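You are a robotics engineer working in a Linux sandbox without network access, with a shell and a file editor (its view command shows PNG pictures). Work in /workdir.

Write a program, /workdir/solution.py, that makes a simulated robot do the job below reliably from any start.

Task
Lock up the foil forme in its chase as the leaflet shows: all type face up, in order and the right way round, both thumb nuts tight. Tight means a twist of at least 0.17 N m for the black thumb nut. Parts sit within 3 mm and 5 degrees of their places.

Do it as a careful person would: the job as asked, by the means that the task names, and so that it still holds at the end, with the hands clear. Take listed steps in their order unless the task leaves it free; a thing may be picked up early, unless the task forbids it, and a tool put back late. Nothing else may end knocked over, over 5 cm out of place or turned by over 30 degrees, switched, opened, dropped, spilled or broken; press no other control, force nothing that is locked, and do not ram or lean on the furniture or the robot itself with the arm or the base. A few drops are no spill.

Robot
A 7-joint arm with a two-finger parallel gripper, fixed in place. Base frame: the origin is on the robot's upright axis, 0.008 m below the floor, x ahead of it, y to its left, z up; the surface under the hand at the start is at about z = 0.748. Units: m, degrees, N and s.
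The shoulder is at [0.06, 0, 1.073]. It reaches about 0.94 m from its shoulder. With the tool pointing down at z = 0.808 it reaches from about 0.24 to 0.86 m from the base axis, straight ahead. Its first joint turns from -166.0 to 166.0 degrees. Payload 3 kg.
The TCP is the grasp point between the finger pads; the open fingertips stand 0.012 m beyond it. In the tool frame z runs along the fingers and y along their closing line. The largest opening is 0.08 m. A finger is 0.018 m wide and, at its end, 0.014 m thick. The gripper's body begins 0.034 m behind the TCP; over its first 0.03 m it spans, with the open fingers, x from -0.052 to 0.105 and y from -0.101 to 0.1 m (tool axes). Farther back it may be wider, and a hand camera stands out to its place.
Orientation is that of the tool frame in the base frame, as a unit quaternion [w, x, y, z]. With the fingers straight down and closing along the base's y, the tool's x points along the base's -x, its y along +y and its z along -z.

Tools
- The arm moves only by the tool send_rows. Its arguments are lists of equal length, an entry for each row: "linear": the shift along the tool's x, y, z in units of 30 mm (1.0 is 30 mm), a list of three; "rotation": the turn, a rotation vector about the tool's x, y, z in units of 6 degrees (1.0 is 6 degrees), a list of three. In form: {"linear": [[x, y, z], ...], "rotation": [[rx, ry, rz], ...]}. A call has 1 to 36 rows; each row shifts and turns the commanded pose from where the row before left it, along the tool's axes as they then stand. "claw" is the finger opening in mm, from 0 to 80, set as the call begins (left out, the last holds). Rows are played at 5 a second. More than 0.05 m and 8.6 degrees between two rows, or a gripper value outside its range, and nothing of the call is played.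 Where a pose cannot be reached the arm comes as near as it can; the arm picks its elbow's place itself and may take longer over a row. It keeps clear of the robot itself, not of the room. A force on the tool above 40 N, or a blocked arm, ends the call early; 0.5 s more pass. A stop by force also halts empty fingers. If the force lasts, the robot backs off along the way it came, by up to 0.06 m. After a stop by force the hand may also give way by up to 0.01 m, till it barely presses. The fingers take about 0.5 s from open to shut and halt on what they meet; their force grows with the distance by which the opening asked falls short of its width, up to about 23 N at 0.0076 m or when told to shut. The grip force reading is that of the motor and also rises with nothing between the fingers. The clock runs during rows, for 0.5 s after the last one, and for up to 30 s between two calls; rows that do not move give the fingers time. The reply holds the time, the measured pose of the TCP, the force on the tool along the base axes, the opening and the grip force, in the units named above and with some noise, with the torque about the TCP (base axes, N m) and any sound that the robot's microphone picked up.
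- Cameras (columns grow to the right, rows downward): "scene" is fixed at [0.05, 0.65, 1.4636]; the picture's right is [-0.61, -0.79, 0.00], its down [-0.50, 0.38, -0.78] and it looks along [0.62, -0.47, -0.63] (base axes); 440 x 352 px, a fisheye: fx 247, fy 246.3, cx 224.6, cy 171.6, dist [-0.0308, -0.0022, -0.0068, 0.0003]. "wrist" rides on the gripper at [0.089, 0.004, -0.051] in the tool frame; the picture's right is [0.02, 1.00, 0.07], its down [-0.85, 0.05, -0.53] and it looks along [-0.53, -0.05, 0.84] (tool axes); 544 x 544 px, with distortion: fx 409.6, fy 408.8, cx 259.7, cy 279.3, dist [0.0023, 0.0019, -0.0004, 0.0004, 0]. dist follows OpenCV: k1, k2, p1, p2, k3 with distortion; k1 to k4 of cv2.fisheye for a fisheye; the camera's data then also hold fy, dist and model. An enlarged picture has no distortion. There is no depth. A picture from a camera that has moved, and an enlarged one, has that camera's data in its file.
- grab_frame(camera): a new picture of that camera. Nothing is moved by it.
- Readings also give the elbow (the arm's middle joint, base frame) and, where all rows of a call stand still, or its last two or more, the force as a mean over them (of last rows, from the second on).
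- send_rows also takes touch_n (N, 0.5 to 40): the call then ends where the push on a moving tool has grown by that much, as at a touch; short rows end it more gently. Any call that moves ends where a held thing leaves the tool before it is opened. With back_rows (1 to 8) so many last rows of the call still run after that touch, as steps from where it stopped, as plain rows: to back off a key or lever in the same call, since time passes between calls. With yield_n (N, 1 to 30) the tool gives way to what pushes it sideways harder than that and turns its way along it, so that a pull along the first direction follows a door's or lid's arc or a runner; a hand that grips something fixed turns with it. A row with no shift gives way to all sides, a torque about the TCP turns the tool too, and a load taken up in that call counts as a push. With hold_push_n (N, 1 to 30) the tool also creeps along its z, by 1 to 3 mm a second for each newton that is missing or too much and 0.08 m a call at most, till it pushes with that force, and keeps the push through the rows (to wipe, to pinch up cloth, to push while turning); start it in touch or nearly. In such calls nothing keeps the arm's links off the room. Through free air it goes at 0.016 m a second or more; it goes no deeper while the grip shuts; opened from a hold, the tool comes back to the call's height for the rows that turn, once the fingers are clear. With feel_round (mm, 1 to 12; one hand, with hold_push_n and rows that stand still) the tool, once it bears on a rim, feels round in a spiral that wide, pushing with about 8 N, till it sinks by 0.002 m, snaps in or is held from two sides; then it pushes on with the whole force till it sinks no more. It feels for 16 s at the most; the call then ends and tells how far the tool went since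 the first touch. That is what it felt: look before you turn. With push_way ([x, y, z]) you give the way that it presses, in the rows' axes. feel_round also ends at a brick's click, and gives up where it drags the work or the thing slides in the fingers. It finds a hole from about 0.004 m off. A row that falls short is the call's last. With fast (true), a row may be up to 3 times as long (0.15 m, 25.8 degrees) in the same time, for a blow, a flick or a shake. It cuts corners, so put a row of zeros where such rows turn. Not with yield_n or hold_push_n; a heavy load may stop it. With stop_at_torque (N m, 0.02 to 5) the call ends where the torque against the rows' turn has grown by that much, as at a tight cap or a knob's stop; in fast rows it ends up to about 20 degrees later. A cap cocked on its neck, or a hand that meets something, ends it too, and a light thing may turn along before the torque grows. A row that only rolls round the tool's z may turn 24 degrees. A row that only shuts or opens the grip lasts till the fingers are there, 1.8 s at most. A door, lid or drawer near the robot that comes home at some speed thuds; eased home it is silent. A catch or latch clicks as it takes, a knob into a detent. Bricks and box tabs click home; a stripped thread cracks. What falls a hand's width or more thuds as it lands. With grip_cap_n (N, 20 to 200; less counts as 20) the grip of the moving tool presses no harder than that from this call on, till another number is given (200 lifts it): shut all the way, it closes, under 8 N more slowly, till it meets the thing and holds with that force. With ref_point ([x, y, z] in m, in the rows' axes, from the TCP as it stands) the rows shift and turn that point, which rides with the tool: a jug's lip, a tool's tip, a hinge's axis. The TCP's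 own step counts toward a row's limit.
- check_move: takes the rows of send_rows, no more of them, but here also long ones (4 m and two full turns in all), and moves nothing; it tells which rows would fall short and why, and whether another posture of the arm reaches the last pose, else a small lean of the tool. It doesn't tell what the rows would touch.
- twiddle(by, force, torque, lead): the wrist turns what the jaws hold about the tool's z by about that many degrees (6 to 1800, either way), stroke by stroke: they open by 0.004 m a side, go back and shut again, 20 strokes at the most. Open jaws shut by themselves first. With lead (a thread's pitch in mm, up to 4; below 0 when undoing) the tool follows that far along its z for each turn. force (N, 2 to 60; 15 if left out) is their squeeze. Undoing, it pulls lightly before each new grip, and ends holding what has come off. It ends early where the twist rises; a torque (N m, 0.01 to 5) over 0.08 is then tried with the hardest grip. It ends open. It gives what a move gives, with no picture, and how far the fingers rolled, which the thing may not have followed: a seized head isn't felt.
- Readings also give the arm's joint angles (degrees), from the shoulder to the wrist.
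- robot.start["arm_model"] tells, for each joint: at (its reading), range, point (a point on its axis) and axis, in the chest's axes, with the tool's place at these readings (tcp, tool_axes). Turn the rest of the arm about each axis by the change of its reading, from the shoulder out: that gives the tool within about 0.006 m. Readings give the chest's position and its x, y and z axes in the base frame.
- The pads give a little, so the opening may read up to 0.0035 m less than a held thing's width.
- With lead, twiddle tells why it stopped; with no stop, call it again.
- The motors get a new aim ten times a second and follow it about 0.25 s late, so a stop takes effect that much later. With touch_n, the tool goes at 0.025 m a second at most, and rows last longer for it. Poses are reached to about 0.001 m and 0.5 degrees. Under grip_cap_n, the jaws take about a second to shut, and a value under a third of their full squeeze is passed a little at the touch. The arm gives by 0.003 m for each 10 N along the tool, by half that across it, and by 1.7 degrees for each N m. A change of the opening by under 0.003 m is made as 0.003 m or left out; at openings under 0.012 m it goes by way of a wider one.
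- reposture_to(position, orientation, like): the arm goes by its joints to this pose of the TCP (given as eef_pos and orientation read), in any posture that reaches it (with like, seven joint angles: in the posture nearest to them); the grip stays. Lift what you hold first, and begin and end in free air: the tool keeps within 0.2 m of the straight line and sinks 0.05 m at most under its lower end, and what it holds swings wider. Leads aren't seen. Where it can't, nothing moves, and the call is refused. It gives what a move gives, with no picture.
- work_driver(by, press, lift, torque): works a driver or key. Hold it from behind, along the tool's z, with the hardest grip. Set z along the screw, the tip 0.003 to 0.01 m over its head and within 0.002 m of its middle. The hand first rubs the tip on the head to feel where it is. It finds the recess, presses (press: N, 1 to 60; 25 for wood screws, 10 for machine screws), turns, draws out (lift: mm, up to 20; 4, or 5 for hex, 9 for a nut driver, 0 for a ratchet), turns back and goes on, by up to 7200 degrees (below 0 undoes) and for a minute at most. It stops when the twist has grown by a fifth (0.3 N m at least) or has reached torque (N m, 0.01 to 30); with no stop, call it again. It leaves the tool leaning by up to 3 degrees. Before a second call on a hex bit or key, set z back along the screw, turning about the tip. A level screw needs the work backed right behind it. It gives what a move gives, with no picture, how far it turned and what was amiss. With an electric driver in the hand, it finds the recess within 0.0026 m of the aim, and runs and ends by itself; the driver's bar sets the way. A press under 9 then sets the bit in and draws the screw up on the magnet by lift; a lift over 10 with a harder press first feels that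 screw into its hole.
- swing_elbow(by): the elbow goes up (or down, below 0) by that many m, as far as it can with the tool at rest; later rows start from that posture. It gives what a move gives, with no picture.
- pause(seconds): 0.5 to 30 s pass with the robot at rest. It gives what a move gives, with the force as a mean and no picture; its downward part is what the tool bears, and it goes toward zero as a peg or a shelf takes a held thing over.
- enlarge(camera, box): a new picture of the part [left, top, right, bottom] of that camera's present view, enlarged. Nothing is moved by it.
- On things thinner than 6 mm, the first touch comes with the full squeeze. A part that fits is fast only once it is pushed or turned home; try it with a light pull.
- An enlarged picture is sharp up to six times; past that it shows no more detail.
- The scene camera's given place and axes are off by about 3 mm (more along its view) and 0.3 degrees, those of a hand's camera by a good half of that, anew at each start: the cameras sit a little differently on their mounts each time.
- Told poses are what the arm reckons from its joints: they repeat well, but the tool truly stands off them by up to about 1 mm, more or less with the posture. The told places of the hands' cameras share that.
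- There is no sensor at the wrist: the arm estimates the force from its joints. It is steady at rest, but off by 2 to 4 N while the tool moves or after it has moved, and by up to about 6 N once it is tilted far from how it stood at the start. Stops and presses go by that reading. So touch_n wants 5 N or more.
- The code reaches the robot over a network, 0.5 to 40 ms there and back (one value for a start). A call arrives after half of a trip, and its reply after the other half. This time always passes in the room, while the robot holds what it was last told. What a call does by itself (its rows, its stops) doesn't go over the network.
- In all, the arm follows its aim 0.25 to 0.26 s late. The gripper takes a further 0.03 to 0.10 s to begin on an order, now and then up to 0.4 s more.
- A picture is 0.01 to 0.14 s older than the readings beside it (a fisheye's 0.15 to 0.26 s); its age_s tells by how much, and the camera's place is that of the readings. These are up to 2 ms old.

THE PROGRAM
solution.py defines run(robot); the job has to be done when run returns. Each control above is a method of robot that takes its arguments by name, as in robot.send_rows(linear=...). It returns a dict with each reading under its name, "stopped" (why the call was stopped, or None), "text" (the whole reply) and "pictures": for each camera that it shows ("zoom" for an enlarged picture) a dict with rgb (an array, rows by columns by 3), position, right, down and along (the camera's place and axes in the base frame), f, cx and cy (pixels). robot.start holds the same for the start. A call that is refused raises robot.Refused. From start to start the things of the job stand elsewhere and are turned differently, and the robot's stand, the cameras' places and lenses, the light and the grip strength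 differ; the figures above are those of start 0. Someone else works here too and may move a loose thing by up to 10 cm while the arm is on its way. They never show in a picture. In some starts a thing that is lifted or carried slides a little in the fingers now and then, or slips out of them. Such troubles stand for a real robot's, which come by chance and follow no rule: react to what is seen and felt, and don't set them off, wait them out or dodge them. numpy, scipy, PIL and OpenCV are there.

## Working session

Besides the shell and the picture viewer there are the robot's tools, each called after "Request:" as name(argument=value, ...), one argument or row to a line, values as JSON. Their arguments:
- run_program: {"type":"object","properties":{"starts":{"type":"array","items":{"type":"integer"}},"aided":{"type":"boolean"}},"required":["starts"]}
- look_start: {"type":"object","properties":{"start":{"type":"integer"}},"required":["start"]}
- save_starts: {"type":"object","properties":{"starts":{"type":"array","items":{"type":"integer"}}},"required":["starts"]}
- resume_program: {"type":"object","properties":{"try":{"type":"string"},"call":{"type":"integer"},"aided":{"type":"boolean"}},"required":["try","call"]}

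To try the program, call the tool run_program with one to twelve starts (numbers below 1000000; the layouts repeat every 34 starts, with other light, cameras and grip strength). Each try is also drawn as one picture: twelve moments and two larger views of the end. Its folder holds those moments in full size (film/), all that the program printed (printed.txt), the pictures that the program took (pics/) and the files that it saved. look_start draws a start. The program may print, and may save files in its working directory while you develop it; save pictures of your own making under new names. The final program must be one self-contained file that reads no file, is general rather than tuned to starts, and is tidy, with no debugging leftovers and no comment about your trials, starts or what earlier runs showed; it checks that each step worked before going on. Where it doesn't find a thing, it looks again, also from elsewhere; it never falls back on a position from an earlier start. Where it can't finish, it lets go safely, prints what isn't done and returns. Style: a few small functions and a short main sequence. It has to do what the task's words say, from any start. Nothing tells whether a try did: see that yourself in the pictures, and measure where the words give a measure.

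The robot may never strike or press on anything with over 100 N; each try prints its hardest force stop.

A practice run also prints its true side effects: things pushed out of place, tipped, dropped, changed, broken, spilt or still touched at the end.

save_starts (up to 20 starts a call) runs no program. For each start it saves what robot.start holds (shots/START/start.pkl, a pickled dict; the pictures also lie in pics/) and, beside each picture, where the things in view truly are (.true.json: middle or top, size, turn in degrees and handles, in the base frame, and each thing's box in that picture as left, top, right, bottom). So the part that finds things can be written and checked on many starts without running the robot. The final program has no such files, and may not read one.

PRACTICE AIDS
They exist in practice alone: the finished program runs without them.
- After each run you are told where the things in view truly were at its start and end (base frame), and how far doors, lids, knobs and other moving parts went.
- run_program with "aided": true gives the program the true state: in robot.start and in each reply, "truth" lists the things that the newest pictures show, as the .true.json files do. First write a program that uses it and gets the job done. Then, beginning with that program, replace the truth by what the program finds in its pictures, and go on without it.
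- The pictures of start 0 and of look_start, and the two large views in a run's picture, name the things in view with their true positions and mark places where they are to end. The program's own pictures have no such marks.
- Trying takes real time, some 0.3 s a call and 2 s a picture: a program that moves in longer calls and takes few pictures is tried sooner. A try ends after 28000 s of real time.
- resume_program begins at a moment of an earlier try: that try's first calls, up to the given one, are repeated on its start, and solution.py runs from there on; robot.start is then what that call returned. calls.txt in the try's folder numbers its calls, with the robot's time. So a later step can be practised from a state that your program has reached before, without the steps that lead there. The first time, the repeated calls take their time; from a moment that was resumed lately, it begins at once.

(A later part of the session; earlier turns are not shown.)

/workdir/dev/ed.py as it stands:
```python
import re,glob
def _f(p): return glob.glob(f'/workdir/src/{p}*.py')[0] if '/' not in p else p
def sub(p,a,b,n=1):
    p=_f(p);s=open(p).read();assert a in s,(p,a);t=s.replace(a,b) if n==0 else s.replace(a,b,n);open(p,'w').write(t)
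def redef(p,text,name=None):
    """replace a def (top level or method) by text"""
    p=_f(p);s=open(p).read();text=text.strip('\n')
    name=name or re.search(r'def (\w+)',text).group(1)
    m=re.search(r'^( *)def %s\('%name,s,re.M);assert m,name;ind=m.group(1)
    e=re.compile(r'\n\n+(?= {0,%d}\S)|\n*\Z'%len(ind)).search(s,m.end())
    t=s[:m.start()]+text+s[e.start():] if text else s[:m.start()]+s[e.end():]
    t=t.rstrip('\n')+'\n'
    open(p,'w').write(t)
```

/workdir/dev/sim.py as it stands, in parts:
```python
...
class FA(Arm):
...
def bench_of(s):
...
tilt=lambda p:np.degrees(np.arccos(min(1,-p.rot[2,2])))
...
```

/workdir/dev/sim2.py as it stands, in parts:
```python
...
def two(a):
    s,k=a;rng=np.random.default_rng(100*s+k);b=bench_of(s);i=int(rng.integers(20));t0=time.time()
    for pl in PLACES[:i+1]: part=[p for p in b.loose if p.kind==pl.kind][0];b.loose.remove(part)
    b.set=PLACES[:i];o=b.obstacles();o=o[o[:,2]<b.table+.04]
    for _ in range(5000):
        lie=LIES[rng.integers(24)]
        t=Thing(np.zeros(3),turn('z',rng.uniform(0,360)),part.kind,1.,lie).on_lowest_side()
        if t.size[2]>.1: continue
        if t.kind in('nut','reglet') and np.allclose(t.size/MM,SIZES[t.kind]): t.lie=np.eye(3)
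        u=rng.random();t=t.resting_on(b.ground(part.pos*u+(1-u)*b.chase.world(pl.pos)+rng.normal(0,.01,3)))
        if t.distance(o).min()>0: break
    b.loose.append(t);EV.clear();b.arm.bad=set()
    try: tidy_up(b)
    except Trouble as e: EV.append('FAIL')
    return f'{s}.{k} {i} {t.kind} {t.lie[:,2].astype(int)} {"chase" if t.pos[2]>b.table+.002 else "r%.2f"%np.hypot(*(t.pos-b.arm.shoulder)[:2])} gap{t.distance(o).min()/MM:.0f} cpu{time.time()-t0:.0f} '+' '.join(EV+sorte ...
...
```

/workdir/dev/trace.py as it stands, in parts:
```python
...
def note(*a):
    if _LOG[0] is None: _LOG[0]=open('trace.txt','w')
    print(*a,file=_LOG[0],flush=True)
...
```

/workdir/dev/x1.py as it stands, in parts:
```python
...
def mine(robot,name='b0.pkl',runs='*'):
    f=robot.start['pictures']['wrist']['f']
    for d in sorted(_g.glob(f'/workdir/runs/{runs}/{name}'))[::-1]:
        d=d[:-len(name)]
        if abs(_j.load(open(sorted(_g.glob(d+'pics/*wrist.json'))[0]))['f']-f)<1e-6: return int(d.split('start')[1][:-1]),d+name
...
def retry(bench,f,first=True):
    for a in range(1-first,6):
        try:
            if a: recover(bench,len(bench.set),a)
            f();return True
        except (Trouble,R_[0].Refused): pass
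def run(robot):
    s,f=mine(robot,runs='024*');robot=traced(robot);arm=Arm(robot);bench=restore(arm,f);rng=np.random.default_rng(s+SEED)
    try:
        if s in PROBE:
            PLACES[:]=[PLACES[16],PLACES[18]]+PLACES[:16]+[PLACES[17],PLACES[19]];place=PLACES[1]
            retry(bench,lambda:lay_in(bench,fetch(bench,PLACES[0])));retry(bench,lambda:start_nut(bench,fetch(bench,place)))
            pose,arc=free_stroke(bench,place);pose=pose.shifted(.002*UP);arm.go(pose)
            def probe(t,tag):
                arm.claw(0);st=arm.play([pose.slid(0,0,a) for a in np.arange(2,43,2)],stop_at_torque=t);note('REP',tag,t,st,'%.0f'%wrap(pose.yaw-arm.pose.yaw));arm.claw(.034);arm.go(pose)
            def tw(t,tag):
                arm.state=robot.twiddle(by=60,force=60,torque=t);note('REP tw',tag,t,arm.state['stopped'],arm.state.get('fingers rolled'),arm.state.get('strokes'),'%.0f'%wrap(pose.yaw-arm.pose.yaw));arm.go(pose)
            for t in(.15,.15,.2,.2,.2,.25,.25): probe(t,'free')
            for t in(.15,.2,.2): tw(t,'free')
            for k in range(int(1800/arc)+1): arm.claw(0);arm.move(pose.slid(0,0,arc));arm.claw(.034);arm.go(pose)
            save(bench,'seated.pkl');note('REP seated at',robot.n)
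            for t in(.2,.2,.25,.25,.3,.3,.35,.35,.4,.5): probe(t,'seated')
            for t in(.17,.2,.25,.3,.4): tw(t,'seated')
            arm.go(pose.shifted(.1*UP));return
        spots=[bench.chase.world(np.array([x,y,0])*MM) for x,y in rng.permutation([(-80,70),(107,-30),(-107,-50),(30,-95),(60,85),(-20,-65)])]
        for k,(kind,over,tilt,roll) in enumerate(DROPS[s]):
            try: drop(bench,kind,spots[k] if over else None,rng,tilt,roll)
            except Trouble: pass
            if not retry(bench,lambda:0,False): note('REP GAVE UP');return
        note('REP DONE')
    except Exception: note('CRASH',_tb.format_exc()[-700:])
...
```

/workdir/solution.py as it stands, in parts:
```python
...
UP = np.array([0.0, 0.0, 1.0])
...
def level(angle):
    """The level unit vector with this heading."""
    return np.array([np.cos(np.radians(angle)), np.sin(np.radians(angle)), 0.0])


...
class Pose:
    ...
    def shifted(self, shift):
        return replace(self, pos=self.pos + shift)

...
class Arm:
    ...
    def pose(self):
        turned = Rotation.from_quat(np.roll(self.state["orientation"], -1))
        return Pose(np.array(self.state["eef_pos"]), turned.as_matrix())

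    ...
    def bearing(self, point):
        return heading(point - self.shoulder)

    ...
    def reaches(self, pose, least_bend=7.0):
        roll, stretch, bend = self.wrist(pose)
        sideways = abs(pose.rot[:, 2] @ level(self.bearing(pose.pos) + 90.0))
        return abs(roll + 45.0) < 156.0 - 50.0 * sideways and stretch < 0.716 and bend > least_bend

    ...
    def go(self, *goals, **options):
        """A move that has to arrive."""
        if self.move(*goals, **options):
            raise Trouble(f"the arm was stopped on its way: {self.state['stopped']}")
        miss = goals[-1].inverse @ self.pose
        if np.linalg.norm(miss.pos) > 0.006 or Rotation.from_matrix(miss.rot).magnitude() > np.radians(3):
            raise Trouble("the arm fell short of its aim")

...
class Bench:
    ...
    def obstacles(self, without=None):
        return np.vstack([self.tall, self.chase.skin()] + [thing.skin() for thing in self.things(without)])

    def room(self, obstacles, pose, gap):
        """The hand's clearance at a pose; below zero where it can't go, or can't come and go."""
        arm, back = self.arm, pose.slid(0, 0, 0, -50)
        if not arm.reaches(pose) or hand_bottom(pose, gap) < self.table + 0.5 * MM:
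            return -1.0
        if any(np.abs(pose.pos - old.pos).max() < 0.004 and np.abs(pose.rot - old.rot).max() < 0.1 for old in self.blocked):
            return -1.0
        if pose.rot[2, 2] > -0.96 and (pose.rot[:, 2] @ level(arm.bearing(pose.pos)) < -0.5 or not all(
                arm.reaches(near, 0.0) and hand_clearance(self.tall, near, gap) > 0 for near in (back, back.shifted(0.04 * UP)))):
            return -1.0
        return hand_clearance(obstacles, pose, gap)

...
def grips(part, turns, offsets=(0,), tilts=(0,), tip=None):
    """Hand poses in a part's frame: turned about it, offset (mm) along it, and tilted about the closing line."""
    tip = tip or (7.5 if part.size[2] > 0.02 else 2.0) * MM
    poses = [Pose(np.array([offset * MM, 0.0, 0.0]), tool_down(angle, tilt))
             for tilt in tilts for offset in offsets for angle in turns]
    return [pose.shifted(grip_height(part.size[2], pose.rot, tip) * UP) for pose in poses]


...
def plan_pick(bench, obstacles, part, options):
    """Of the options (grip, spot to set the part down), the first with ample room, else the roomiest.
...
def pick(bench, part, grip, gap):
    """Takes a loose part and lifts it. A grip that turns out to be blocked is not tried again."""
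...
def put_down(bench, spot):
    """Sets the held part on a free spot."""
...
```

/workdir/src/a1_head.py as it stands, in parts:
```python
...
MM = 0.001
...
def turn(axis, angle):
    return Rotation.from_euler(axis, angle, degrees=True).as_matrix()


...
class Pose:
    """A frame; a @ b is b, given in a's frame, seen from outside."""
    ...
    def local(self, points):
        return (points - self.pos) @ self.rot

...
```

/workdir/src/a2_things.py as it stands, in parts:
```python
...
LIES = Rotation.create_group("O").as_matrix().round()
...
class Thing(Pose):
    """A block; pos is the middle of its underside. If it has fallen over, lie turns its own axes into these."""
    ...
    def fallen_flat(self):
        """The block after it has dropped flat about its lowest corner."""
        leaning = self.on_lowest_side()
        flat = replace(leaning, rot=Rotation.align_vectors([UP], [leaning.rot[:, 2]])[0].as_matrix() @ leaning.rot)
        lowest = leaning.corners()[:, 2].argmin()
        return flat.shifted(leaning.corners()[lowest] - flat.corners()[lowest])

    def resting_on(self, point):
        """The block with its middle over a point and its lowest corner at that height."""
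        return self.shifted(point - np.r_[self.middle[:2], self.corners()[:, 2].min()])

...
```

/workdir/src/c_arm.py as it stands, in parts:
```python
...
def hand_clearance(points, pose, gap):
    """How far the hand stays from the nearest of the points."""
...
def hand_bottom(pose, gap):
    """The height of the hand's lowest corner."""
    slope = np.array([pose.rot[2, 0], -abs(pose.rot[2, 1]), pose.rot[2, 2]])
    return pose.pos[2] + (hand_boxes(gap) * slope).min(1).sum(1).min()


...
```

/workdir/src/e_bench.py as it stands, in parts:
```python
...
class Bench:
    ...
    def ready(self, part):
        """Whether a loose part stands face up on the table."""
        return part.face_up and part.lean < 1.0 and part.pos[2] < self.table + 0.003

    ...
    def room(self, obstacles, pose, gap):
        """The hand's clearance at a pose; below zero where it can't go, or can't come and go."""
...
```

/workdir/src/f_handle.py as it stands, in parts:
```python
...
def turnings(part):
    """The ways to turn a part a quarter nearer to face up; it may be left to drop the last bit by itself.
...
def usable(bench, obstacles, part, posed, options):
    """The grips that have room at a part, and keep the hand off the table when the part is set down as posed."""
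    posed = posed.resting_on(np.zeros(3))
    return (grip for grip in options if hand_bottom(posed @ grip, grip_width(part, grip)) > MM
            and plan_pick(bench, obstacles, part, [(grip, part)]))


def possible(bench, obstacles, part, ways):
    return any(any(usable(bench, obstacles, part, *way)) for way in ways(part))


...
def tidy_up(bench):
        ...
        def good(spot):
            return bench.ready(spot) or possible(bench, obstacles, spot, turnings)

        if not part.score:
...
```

```bash
kill -- -$(cat /tmp/bash_jobs.1000/8c3503a24179/pid); cd /workdir && sed -i 's/i=int(rng.integers(20))/i=int(rng.choice(eval(os.environ.get("I","20"))))/; s/in(.nut.,.reglet.) and/in("nut","reglet","red","green") and/' dev/sim2.py && (time I="[0,1,13,14,15,16]" timeout 500 python dev/sim2.py 0 4) 2>&1 | grep -v "\[0 0 1\]" | tail -40 | cut -c1-170
```

```text
0.0 16 quoin [ 0 -1  0] r0.50 gap16 cpu0 turn(t12>50 8mm)
0.1 13 rule [ 0  0 -1] r0.50 gap13 cpu0 turn(t18>72 109mm) turn(t48>42 73mm)
0.2 16 quoin [ 0 -1  0] r0.51 gap34 cpu0 lift(t0>0 11mm) turn(t66>24 30mm)
1.0 15 green [ 0 -1  0] r0.76 gap28 cpu203 lift(t0>0 18mm) lift(t0>0 0mm) lift(t0>0 0mm) lift(t0>0 0mm) lift(t0>0 0mm) lift(t0>0 0mm) lift(t0>0 0mm) lift(t0>0 0mm) FAIL
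1.1 1 rule [ 0  0 -1] r0.63 gap24 cpu0 turn(t12>78 73mm) turn(t48>42 73mm)
2.0 0 red [ 0 -1  0] r0.62 gap11 cpu68 lift(t0>0 24mm) lift(t0>0 0mm) lift(t0>0 0mm) lift(t0>0 0mm) lift(t0>0 0mm) lift(t0>0 0mm) lift(t0>0 0mm) lift(t0>0 0mm) FAIL
3.0 0 red [0 1 0] r0.74 gap33 cpu60 lift(t0>0 2mm) lift(t0>0 0mm) lift(t0>0 0mm) lift(t0>0 0mm) lift(t0>0 0mm) lift(t0>0 0mm) lift(t0>0 0mm) lift(t0>0 0mm) FAIL
3.1 1 rule [0 1 0] r0.62 gap0 cpu137 lift(t0>0 18mm) lift(t0>0 0mm) lift(t0>0 0mm) lift(t0>0 0mm) lift(t0>0 0mm) lift(t0>0 0mm) lift(t0>0 0mm) lift(t0>0 0mm) FAIL
3.2 15 green [ 0 -1  0] r0.73 gap38 cpu1 turn(t30>60 80mm) turn(t42>48 75mm)
3.3 13 rule [ 0 -1  0] r0.47 gap76 cpu98 lift(t0>0 9mm) lift(t0>0 0mm) lift(t0>0 0mm) lift(t0>0 0mm) lift(t0>0 0mm) lift(t0>0 0mm) lift(t0>0 0mm) lift(t0>0 0mm) FAIL
5.1 16 quoin [ 0 -1  0] r0.66 gap111 cpu0 lift(t0>0 6mm) turn(t66>24 30mm)
5.3 1 rule [ 0 -1  0] r0.56 gap13 cpu20 lift(t0>0 17mm) turn(t48>42 784mm) turn(t54>36 34mm)
6.0 1 rule [0 1 0] r0.73 gap19 cpu2 turn(t36>54 107mm) turn(t48>42 73mm)
6.2 1 rule [0 1 0] r0.69 gap15 cpu135 lift(t0>0 16mm) lift(t0>0 0mm) lift(t0>0 0mm) lift(t0>0 0mm) lift(t0>0 0mm) lift(t0>0 0mm) lift(t0>0 0mm) lift(t0>0 0mm) FAIL
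6.3 0 red [0 1 0] r0.70 gap14 cpu59 lift(t0>0 21mm) lift(t0>0 0mm) lift(t0>0 0mm) lift(t0>0 0mm) lift(t0>0 0mm) lift(t0>0 0mm) lift(t0>0 0mm) lift(t0>0 0mm) FAIL
7.0 1 rule [0 1 0] r0.56 gap63 cpu131 lift(t0>0 1mm) lift(t0>0 0mm) lift(t0>0 0mm) lift(t0>0 0mm) lift(t0>0 0mm) lift(t0>0 0mm) lift(t0>0 0mm) lift(t0>0 0mm) FAIL
7.1 0 red [ 0 -1  0] r0.71 gap31 cpu13 lift(t0>0 15mm) turn(t42>48 644mm) turn(t48>42 506mm)
7.3 16 quoin [ 0  0 -1] r0.40 gap6 cpu2 lift(t0>0 138mm) turn(t24>66 150mm) turn(t66>24 30mm)
8.2 13 rule [ 0  0 -1] r0.68 gap6 cpu0 turn(t18>72 72mm) turn(t48>42 55mm)
8.3 16 quoin [0 1 0] r0.60 gap2 cpu0 lift(t0>0 28mm) turn(t12>50 11mm)
12.1 16 quoin [ 0 -1  0] chase gap6 cpu0 lift(t15>15 96mm) turn(t12>50 25mm)
12.3 16 quoin [ 0 -1  0] chase gap1 cpu0 lift(t0>0 75mm) turn(t66>24 19mm)
14.1 16 quoin [0 1 0] r0.42 gap28 cpu0 turn(t24>38 47mm)
14.2 1 rule [ 0  0 -1] r0.72 gap3 cpu1 turn(t18>72 86mm) turn(t48>42 73mm)
14.3 16 quoin [ 0 -1  0] r0.41 gap33 cpu0 turn(t42>20 94mm)
16.1 1 rule [ 0  0 -1] r0.76 gap10 cpu1 turn(t12>78 165mm) turn(t48>42 85mm)
16.2 13 rule [ 0  0 -1] r0.73 gap30 cpu0 turn(t12>78 72mm) turn(t48>42 73mm)
16.3 16 quoin [ 0 -1  0] r0.49 gap21 cpu0 lift(t0>0 72mm) turn(t66>24 14mm)
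17.1 16 quoin [ 0 -1  0] r0.56 gap88 cpu0 turn(t72>18 32mm)
17.3 15 green [0 1 0] r0.59 gap103 cpu4 turn(t36>54 218mm) turn(t42>48 82mm)

real	8m13.437s
user	15m23.449s
sys	0m0.967s
```

```bash
cd /workdir && cat > /tmp/t.py <<'EOF'
__name__='x';exec(open('/workdir/dev/sim.py').read())
b=bench_of(7);o=b.tall;b.tall=b.tall[:1]*0;o=b.tall
lie=[l for l in LIES if l[0,0]==1 and l[1,2]==1][0]
t=Thing(np.array([.6,0,b.table]),np.eye(3),'rule',1.,lie)
tl=lambda r:round(np.degrees(np.arcsin(r[2,0])))
for posed,G in turnings(t):
    print('first',[(tl(g.rot),tl((posed@g).rot)) for g in G])
    posed=posed.resting_on(np.zeros(3))
    print('second',[[(tl(g.rot),tl((p2@g).rot)) for g in G2 if hand_bottom(p2.resting_on(np.zeros(3))@g,.012)>MM] for p2,G2 in turnings(posed.fallen_flat())])
    for r in(.5,.6,.7):
        print(r,end=' ')
        for a in range(0,360,15):
            s=Pose(np.array([r+.06,0,b.table]),turn('z',a))@posed
            n1=sum(b.room(o,s@g,.03)>MM for g in G if hand_bottom(t@g,.03)>b.table);f=s.fallen_flat()
            n2=sum(len(list(usable(b,o,f,*w))) for w in turnings(f));print(f'{n1}/{n2}',end=' ')
        print()
EOF
python /tmp/t.py
```

```text
first [(42, -48), (-42, 48), (48, -42), (-48, 42), (36, -54), (-36, 54), (-54, 36), (30, -60), (-30, 60), (24, -66), (-24, 66), (18, -72), (-18, 72), (12, -78), (-12, 78)]
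second [[(-48, 42), (-54, 36), (-60, 30), (66, -24), (-66, 24), (72, -18), (-72, 18), (78, -12), (-78, 12)]]
0.5 0/3 0/3 0/0 0/0 2/0 4/0 4/0 7/0 6/0 1/0 0/1 0/3 0/3 0/6 0/6 0/0 2/0 3/0 3/0 3/0 0/0 0/0 0/3 0/3 
0.6 0/3 0/3 0/0 0/0 3/0 4/0 4/0 5/0 6/0 1/0 0/2 0/3 0/3 0/4 0/5 0/0 2/0 3/0 3/0 3/0 0/0 0/0 0/2 0/3 
0.7 0/3 0/3 0/0 1/0 4/0 4/0 4/0 3/0 0/0 0/0 0/3 0/3 0/3 0/2 0/0 0/0 0/0 0/0 3/0 3/0 1/0 1/0 0/0 0/0 
first [(42, -48), (-42, 48), (48, -42), (-48, 42), (36, -54), (-36, 54), (-54, 36), (30, -60), (-30, 60), (24, -66), (-24, 66), (18, -72), (-18, 72), (12, -78), (-12, 78)]
second [[(-48, 42), (-54, 36), (-60, 30), (66, -24), (-66, 24), (72, -18), (-72, 18), (78, -12), (-78, 12)]]
0.5 0/3 0/3 0/0 0/0 2/0 3/0 3/0 3/0 0/0 0/0 0/1 0/3 0/3 0/6 0/6 0/0 2/0 4/0 4/0 7/0 6/0 1/0 0/3 0/3 
0.6 0/3 0/3 0/0 0/0 2/0 3/0 3/0 3/0 0/0 0/0 0/2 0/3 0/3 0/4 0/5 0/0 3/0 4/0 4/0 5/0 6/0 1/0 0/2 0/3 
0.7 0/3 0/3 0/0 0/0 0/0 0/0 3/0 3/0 1/0 1/0 0/3 0/3 0/3 0/2 0/0 1/0 4/0 4/0 4/0 3/0 0/0 0/0 0/0 0/0 
```

```bash
cd /workdir && cat > /tmp/e.py <<'EOF'
import sys;sys.path.insert(0,'/workdir/dev')
from ed import *
sub('f_','''            return bench.ready(spot) or possible(bench, obstacles, spot, turnings)
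''','''            stood_up = spot.height > 0.1 > part.height
            return bench.ready(spot) or possible(bench, obstacles, spot, lifts if stood_up else turnings)
''')
EOF
python /tmp/e.py; (time I="[0,1,13,14,15]" timeout 500 python dev/sim2.py 0 4) 2>&1 | grep -v "\[0 0 1\]" | tail -40 | cut -c1-150
```

```text
0.0 15 green [0 1 0] r0.76 gap22 cpu0 turn(t12>78 78mm) lift(t0>0 0mm) turn(t42>48 72mm)
0.1 13 rule [ 0  0 -1] r0.50 gap13 cpu0 turn(t18>72 109mm) turn(t48>42 73mm)
1.0 14 green [ 0 -1  0] r0.74 gap20 cpu0 turn(t18>72 73mm) lift(t0>0 0mm) turn(t66>24 93mm)
1.1 1 rule [ 0  0 -1] r0.63 gap24 cpu0 turn(t12>78 73mm) turn(t48>42 73mm)
2.0 0 red [ 0 -1  0] r0.62 gap11 cpu0 turn(t18>72 75mm) lift(t0>0 0mm) turn(t66>24 105mm)
3.0 0 red [0 1 0] r0.74 gap33 cpu0 turn(t12>78 73mm) lift(t0>0 0mm) turn(t48>42 70mm)
3.1 1 rule [0 1 0] r0.62 gap0 cpu0 turn(t18>72 72mm) lift(t0>0 0mm) turn(t66>24 53mm)
3.2 15 green [ 0 -1  0] r0.73 gap38 cpu0 turn(t24>66 74mm) lift(t0>0 0mm) turn(t66>24 72mm)
3.3 13 rule [ 0 -1  0] r0.47 gap76 cpu0 turn(t30>60 87mm) lift(t0>0 0mm) turn(t48>42 73mm)
5.3 1 rule [ 0 -1  0] r0.56 gap13 cpu0 turn(t18>72 72mm) lift(t0>0 0mm) turn(t48>42 74mm)
6.0 1 rule [0 1 0] r0.73 gap19 cpu0 turn(t12>78 73mm) lift(t0>0 0mm) turn(t66>24 73mm)
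6.2 0 red [0 1 0] r0.74 gap29 cpu0 turn(t30>60 72mm) lift(t0>0 0mm) turn(t48>42 72mm) BOARD:put_down/travel
6.3 0 red [0 1 0] r0.70 gap14 cpu0 turn(t12>78 74mm) lift(t15>15 0mm) turn(t48>42 102mm) BOARD:carry_over/put_down BOARD:put_down/travel
7.0 1 rule [0 1 0] r0.56 gap63 cpu0 turn(t36>54 72mm) lift(t0>0 0mm) turn(t48>42 73mm)
7.1 0 red [ 0 -1  0] r0.71 gap31 cpu0 turn(t24>66 77mm) lift(t0>0 0mm) turn(t66>24 72mm)
7.3 15 green [ 0 -1  0] r0.77 gap50 cpu0 lift(t0>0 20mm) turn(t18>72 73mm) lift(t0>0 0mm) turn(t66>24 72mm)
8.2 1 rule [ 0  0 -1] chase gap13 cpu0 turn(t18>72 149mm) turn(t48>42 150mm)
12.2 14 green [0 1 0] r0.77 gap3 cpu0 turn(t12>78 72mm) lift(t0>0 0mm) turn(t66>24 18mm)
14.1 15 green [0 1 0] r0.75 gap32 cpu0 turn(t24>66 75mm) lift(t0>0 0mm) turn(t72>18 72mm)
14.2 0 red [0 1 0] r0.74 gap2 cpu0 turn(t12>78 76mm) lift(t0>0 0mm) turn(t72>18 49mm)
14.3 15 green [ 0 -1  0] r0.75 gap27 cpu0 turn(t24>66 74mm) lift(t0>0 0mm) turn(t42>48 72mm)
16.1 1 rule [ 0  0 -1] r0.76 gap10 cpu0 turn(t12>78 154mm) lift(t0>0 0mm) turn(t72>18 53mm)
16.2 13 rule [ 0  0 -1] r0.73 gap30 cpu0 turn(t12>78 72mm) turn(t48>42 73mm)
17.1 15 green [0 1 0] r0.59 gap187 cpu0 turn(t36>54 74mm) lift(t0>0 0mm) turn(t42>48 72mm)
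17.3 14 green [0 1 0] r0.65 gap60 cpu0 turn(t24>66 73mm) lift(t0>0 0mm) turn(t66>24 72mm)

real	0m7.111s
user	0m12.535s
sys	0m0.649s
```

```bash
cd /workdir && cat dev/sim.py | cut -c1-260
```

```text
# offline dry run of the planner on surveyed benches
import os;os.environ['OPENBLAS_NUM_THREADS']='1'
exec(open('/workdir/dev/lib.py').read())
import traceback
class R:
    class Refused(Exception): pass
class FA(Arm):
    def __init__(s):
        s.robot=R;s.shoulder=np.array([.06,0,1.073]);s.p=Pose(np.array([.48,.04,1.05]),tool_down(0));s.state=dict(gripper_width=.08,stopped=None,torque=[0,0,0]);s.t=0;s.bad=set()
        s.mount=Pose(np.array([.089,.004,-.051]),np.array([[.02,1,.07],[-.85,.05,-.53],[-.53,-.05,.84]]).T)
    pose=property(lambda s:s.p)
    def lift_elbow(s,h): pass
    def play(s,poses,**o):
        if 'claw' in o: s.state['gripper_width']=o['claw']*MM;s.state['torque']=[0,0,.3*(o['claw']==0)]
        who=[x.name for x in traceback.extract_stack() if x.name not in('play','move','go','touch','claw','w')][-2:]
        for p in poses:
            if not s.reaches(p) and (s.wrist(p)[1]>.719 or not -205<s.wrist(p)[0]<115): s.bad.add('REACH%s%d:'%('S' if s.wrist(p)[1]>.719 else 'R',tilt(p)//20*20)+'/'.join(who))
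            if hand_clearance(s.b.tall,p,s.gap)<0: s.bad.add('BOARD:'+'/'.join(who))
            if Rotation.from_matrix(s.p.rot.T@p.rot).magnitude()>np.radians(8.5): s.bad.add('STEP')
            s.p=Pose(p.pos,p.rot)
        s.t+=.2*len(poses)+.5
        return who[-1]=='start_nut' and 'touch_n' in o
    def touch(s,pose,way,**k): s.move(pose,step=.003);return True
holds=lambda *a:True
SHUT=-1
def bench_of(s):
    b=Bench.__new__(Bench);b.arm=FA();b.arm.b=b;b.set=[];b.held=None;b.blocked=[]
    f=sorted(glob.glob(f'/workdir/runs/*_start{s}/b0.pkl'))
    if f:
        D=pickle.load(open(f[-1],'rb'));vars(b).update(D['rest']);b.chase=Thing(*D['chase']);b.loose=[Thing(*t) for t in D['loose']]
    else:
        b.chase=load2(s)['chase'];b.table=b.chase.pos[2];b.tall=pickle.load(open('dev/obs.pkl','rb'))[s]
        b.loose=agreed([Thing(t[1],t[2],t[0],t[3]) for o in pickle.load(open('dev/det3.pkl','rb'))[s] for t in o],[p.kind for p in PLACES])
        b.area=Delaunay(np.vstack([t.corners()[:,:2] for t in b.loose+[b.chase]]))
    b.see=lambda p,was=None:p;b.examine=lambda h,l=0:replace(h.fallen_flat().resting_on(b.ground(h.middle)),score=1.);b.see_chase=b.seek_chase=lambda:None;return b
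EV=[]
def spy(name,f):
    g=globals()[name]
    def w(*a,**k):
        r=g(*a,**k);x=f(r,*a)
        if x: EV.append(x)
        return r
    globals()[name]=w
tilt=lambda p:np.degrees(np.arccos(min(1,-p.rot[2,2])))
spy('plan_move',lambda r,b,o,p,w,g:r and w.__name__[:4]+'(%s t%.0f>%.0f %.0fmm)'%(p.kind,tilt(r[0]@r[1]),tilt(r[3]@r[1]),np.linalg.norm(r[3].pos-p.pos)/MM))
spy('plan_drag',lambda r,b,o,p,g:r and 'drag(%s t%.0f %.0fmm)'%(p.kind,tilt(r[0]),np.linalg.norm(r[1])/MM))
spy('free_stroke',lambda r,*a:r[1]<150 and 'arc%d'%r[1])
def one(s):
    b=bench_of(s);out=[];t0=time.time();n=len(b.loose)
    for i,place in enumerate(PLACES):
        EV.clear();b.arm.bad=set()
        try:
            (start_nut if place.kind=='nut' else lay_in)(b,fetch(b,place))
            if place.kind=='nut': tighten(b,place)
            seat(b,i)
            if place.kind not in('green','nut','quoin'):
                try: push_home(b,i,LEFT)
                except Trouble: EV.append('noleft')
        except Trouble as e:
            EV.append('FAIL '+str(e)[-32:]);b.held=None
        del b.set[i:];b.set.append(place)
        if EV or b.arm.bad: out.append(f'{i}:'+' '.join(EV+sorted(b.arm.bad)))
    return f's{s} n{n} t{b.arm.t:.0f} cpu{time.time()-t0:.0f} '+' | '.join(out)
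if __name__=='__main__':
    import multiprocessing as mp
    with mp.Pool(2) as P:
        for x in P.imap(one,[int(a) for a in sys.argv[1:]]): print(x)
```

```bash
cd /workdir && sed -i "s/return who\[-1\]=='start_nut' and 'touch_n' in o/return who[-1]=='start_nut' and 'touch_n' in o or 'stop_at_torque' in o/; s/if hand_clearance(s.b.tall,p,s.gap)<0: s.bad.add('BOARD:'/if (c:=hand_clearance(s.b.tall,p,s.gap))<0: s.bad.add('BOARD%d:'%(c\/MM\/\/10*10)/" dev/sim.py && cat > /tmp/t.py <<'EOF'
import os;os.environ['I']="[0,1,13,14,15]"
__name__='x';exec(open('/workdir/dev/sim2.py').read())
pl=FA.play
def play(s,poses,**o):
    for p in poses:
        if hand_clearance(s.b.tall,p,s.gap)<0:
            k=min(range(len(s.b.tall)),key=lambda k:hand_clearance(s.b.tall[k:k+1],p,s.gap));print(p.pos/MM,round(tilt(p)),p.local(s.b.tall[k])/MM,s.b.tall[k]/MM)
    return pl(s,poses,**o)
FA.play=play
print(two((6,2)));print(two((6,3)))
EOF
python /tmp/t.py | cut -c1-200; cat src/b3_room.py
```

```text
[762.32 197.9  863.  ] 42 [ -19.02 -105.81 -127.91] [721.76 337.53 945.32]
[762.32 197.9  837.9 ] 42 [  -2.23 -105.81 -146.55] [721.76 337.53 945.32]
6.2 0 red [0 1 0] r0.74 gap29 cpu0 turn(t30>60 72mm) lift(t0>0 0mm) turn(t48>42 72mm) BOARD-10:put_down/travel
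[719.29 275.78 928.63] 42 [ -3.13 -52.39 -43.38] [734.49 334.91 958.78]
[719.29 275.78 900.45] 42 [ -1.31 -45.17 -61.56] [721.76 337.53 945.32]
[719.29 275.78 872.27] 42 [ 14.71 -44.58 -82.68] [719.78 338.7  943.56]
[719.29 275.78 844.09] 42 [  53.45  -52.39 -106.21] [734.49 334.91 958.78]
[719.29 275.78 815.9 ] 42 [  52.43  -44.58 -124.57] [719.78 338.7  943.56]
[719.29 275.78 787.72] 42 [  71.29  -44.58 -145.51] [719.78 338.7  943.56]
[719.29 275.78 785.12] 42 [  73.03  -44.58 -147.45] [719.78 338.7  943.56]
[719.29 275.78 785.12] 42 [  73.03  -44.58 -147.45] [719.78 338.7  943.56]
[719.29 275.78 785.12] 42 [  73.03  -44.58 -147.45] [719.78 338.7  943.56]
[719.29 275.78 782.17] 42 [  75.    -44.58 -149.63] [719.78 338.7  943.56]
[719.29 275.78 779.23] 42 [  76.97  -44.58 -151.82] [719.78 338.7  943.56]
[719.29 275.78 776.28] 42 [  78.94  -44.58 -154.01] [719.78 338.7  943.56]
6.3 0 red [0 1 0] r0.70 gap14 cpu1 turn(t12>78 74mm) lift(t15>15 0mm) turn(t48>42 102mm) BOARD-10:carry_over/put_down BOARD-10:put_down/travel BOARD-20:put_down/travel BOARD-30:put_down/travel
def raised_points(views, table):
    """Triangulates the spots that several pictures share and keeps those that stand above the parts."""
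    sift, matcher = cv2.SIFT_create(contrastThreshold=0.025), cv2.BFMatcher()
    marks = []
    for view in views:
        keys, looks = sift.detectAndCompute(cv2.cvtColor(view.picture["rgb"], cv2.COLOR_RGB2GRAY), None)
        if len(keys) > 2:
            marks.append((view.eye, view.rays(np.array([key.pt for key in keys])), looks))
    points = [np.empty((0, 3))]
    for (eye_a, rays_a, looks_a), (eye_b, rays_b, looks_b) in itertools.combinations(marks, 2):
        base = eye_b - eye_a
        if not 0.08 < np.linalg.norm(base) < 0.33:
            continue
        pairs = [(best.queryIdx, best.trainIdx) for best, second in matcher.knnMatch(looks_a, looks_b, k=2)
                 if best.distance < 0.7 * second.distance]
        first, second = np.array(pairs, int).reshape(-1, 2).T
        a, b = rays_a[first], rays_b[second]
        across = np.cross(a, b)
        sine = np.linalg.norm(across, axis=1) + 1e-9
        depth = (np.cross(base, b) * across).sum(1) / sine ** 2
        met = (np.abs(across @ base) < 1.5 * MM * sine) & (sine > 0.12) & (depth > 0.15)
        points.append((eye_a + depth[:, None] * a)[met])
    points = np.vstack(points)
    points = points[(points[:, 2] > table + 0.03) & (points[:, 2] < table + 0.35)]
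    crowd = KDTree(points).query_ball_point(points, 0.025, return_length=True)
    return points[crowd >= 5]


def leaning_board(points, table):
    """The largest leaning plane among the points: a grid over it, down to the table, and the points on it."""
    picks = points[np.random.default_rng(0).integers(len(points), size=(3, 1500))]
    normals = unit(np.cross(picks[1] - picks[0], picks[2] - picks[0]) + 1e-12)
    near = np.abs(points @ normals.T - (picks[0] * normals).sum(1)) < 3 * MM
    on = near[:, (near.sum(0) * (np.abs(normals[:, 2]) < 0.7)).argmax()]
    patch = csgraph.connected_components(distance.cdist(points[on], points[on]) < 0.06)[1]
    on[on] = patch == np.bincount(patch).argmax()
    middle = points[on].mean(0)
    normal = np.linalg.eigh(np.cov(points[on].T))[1][:, 0]
    across = unit(np.cross(UP, normal))
    upward = np.cross(normal, across)
    u, v = (points[on] - middle) @ across, (points[on] - middle) @ upward
    u, v = np.meshgrid(np.arange(u.min() - 0.03, u.max() + 0.035, 0.008),
                       np.arange((table - middle[2]) / upward[2], v.max() + 0.035, 0.008))
    return middle + u.reshape(-1, 1) * across + v.reshape(-1, 1) * upward, on


def tall_things(views, table):
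    """Points that cover the boards and whatever else stands tall on the bench."""
    points, boards = raised_points(views, table), []
    while len(points) > 40:
        grid, on = leaning_board(points, table)
        if on.sum() < 40:
            break
        boards.append(grid)
        points = points[KDTree(grid).query(points)[0] > 0.015]
    return np.vstack(boards + [points])
```

```bash
cd /workdir && cat > /tmp/e.py <<'EOF'
import sys;sys.path.insert(0,'/workdir/dev')
from ed import *
sub('e_','''        if pose.rot[2, 2] > -0.96 and (pose.rot[:, 2] @ level(arm.bearing(pose.pos)) < -0.5 or not all(
                arm.reaches(near, 0.0) and hand_clearance(self.tall, near, gap) > 0 for near in (back, back.shifted(0.04 * UP)))):
            return -1.0
''','''        if pose.rot[2, 2] > -0.96:
            way = (back, back.shifted(0.04 * UP), pose.shifted(0.04 * UP))
            inward = pose.rot[:, 2] @ level(arm.bearing(pose.pos)) < -0.5
            if inward or not all(arm.reaches(near, 0.0) and hand_clearance(self.tall, near, gap) > 0 for near in way):
                return -1.0
''')
s=open('/workdir/dev/x1.py').read()
a=s.index("        if s in PROBE:");b=s.index("        spots=[")
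s=s[:a]+'''        for off in (27,40,54)*(s in PROBE):
            try:
                plan=next(filter(None,(plan_pick(bench,bench.obstacles(p),p,[(g,p) for g in grips(p,(0,180),(off,-off))]) for p in bench.loose if p.kind=='rule')),None)
                if not plan: continue
                pick(bench,*plan[:3]);p=arm.pose;arm.go(p.shifted(.1*UP),p.shifted(.03*UP));robot.grab_frame(camera='wrist')
                t=min((t for t in robot.truth if 'rule' in t['name']),key=lambda t:np.linalg.norm(t['centre']-arm.pose.pos));note('REP sag',off,t.get('tilt'),'%.1f'%((t['foot_top_z'][1]-t['foot_top_z'][0])/MM));put_down(bench,plan[0])
            except Trouble: retry(bench,lambda:0,False)
'''+s[b:]
s=s.replace("    s,f=mine(robot,runs='024*');robot","    s,f=mine(robot,runs='024*') or (None,None)\n    if s not in DROPS: return _full(robot)\n    robot").replace("def run(robot):","_full=run\ndef run(robot):")
s=s[:s.index('SEED=0')]+'''SEED=1;PROBE=(3,6)
DROPS={0:[('rule',0,0,45),('two',1,50,0),('nut',1,0,0)],2:[('rule',1,0,30),('nut',0,50,0),('quoin',1,0,50)],3:[('rule',0,0,45),('red',1,0,50),('nut',1,50,0)],6:[('quoin',1,0,50),('rule',0,0,50),('green',1,0,50)]}
'''
open('/workdir/dev/x1.py','w').write(s)
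EOF
python /tmp/e.py; cat src/*.py dev/trace.py dev/x1.py > solution.py; python -c "import solution"; python dev/sim.py 0 1 2 3 5 6 7 8 | cut -c1-300
```

```text
s0 n20 t1502 cpu4 8:lift(seven t30>30 89mm) | 11:lift(two t0>0 122mm)
s1 n20 t1430 cpu4 15:drag(green t0 20mm)
s2 n20 t1495 cpu4 12:lift(flower t0>0 89mm) | 15:drag(green t42 100mm)
s3 n20 t1457 cpu3 
s5 n20 t1482 cpu4 6:lift(reglet t15>15 18mm)
s6 n20 t1470 cpu3 
s7 n20 t1471 cpu3 11:lift(two t0>0 22mm) | 15:lift(green t15>15 31mm)
s8 n20 t1455 cpu5 0:drag(red t15 30mm)
```

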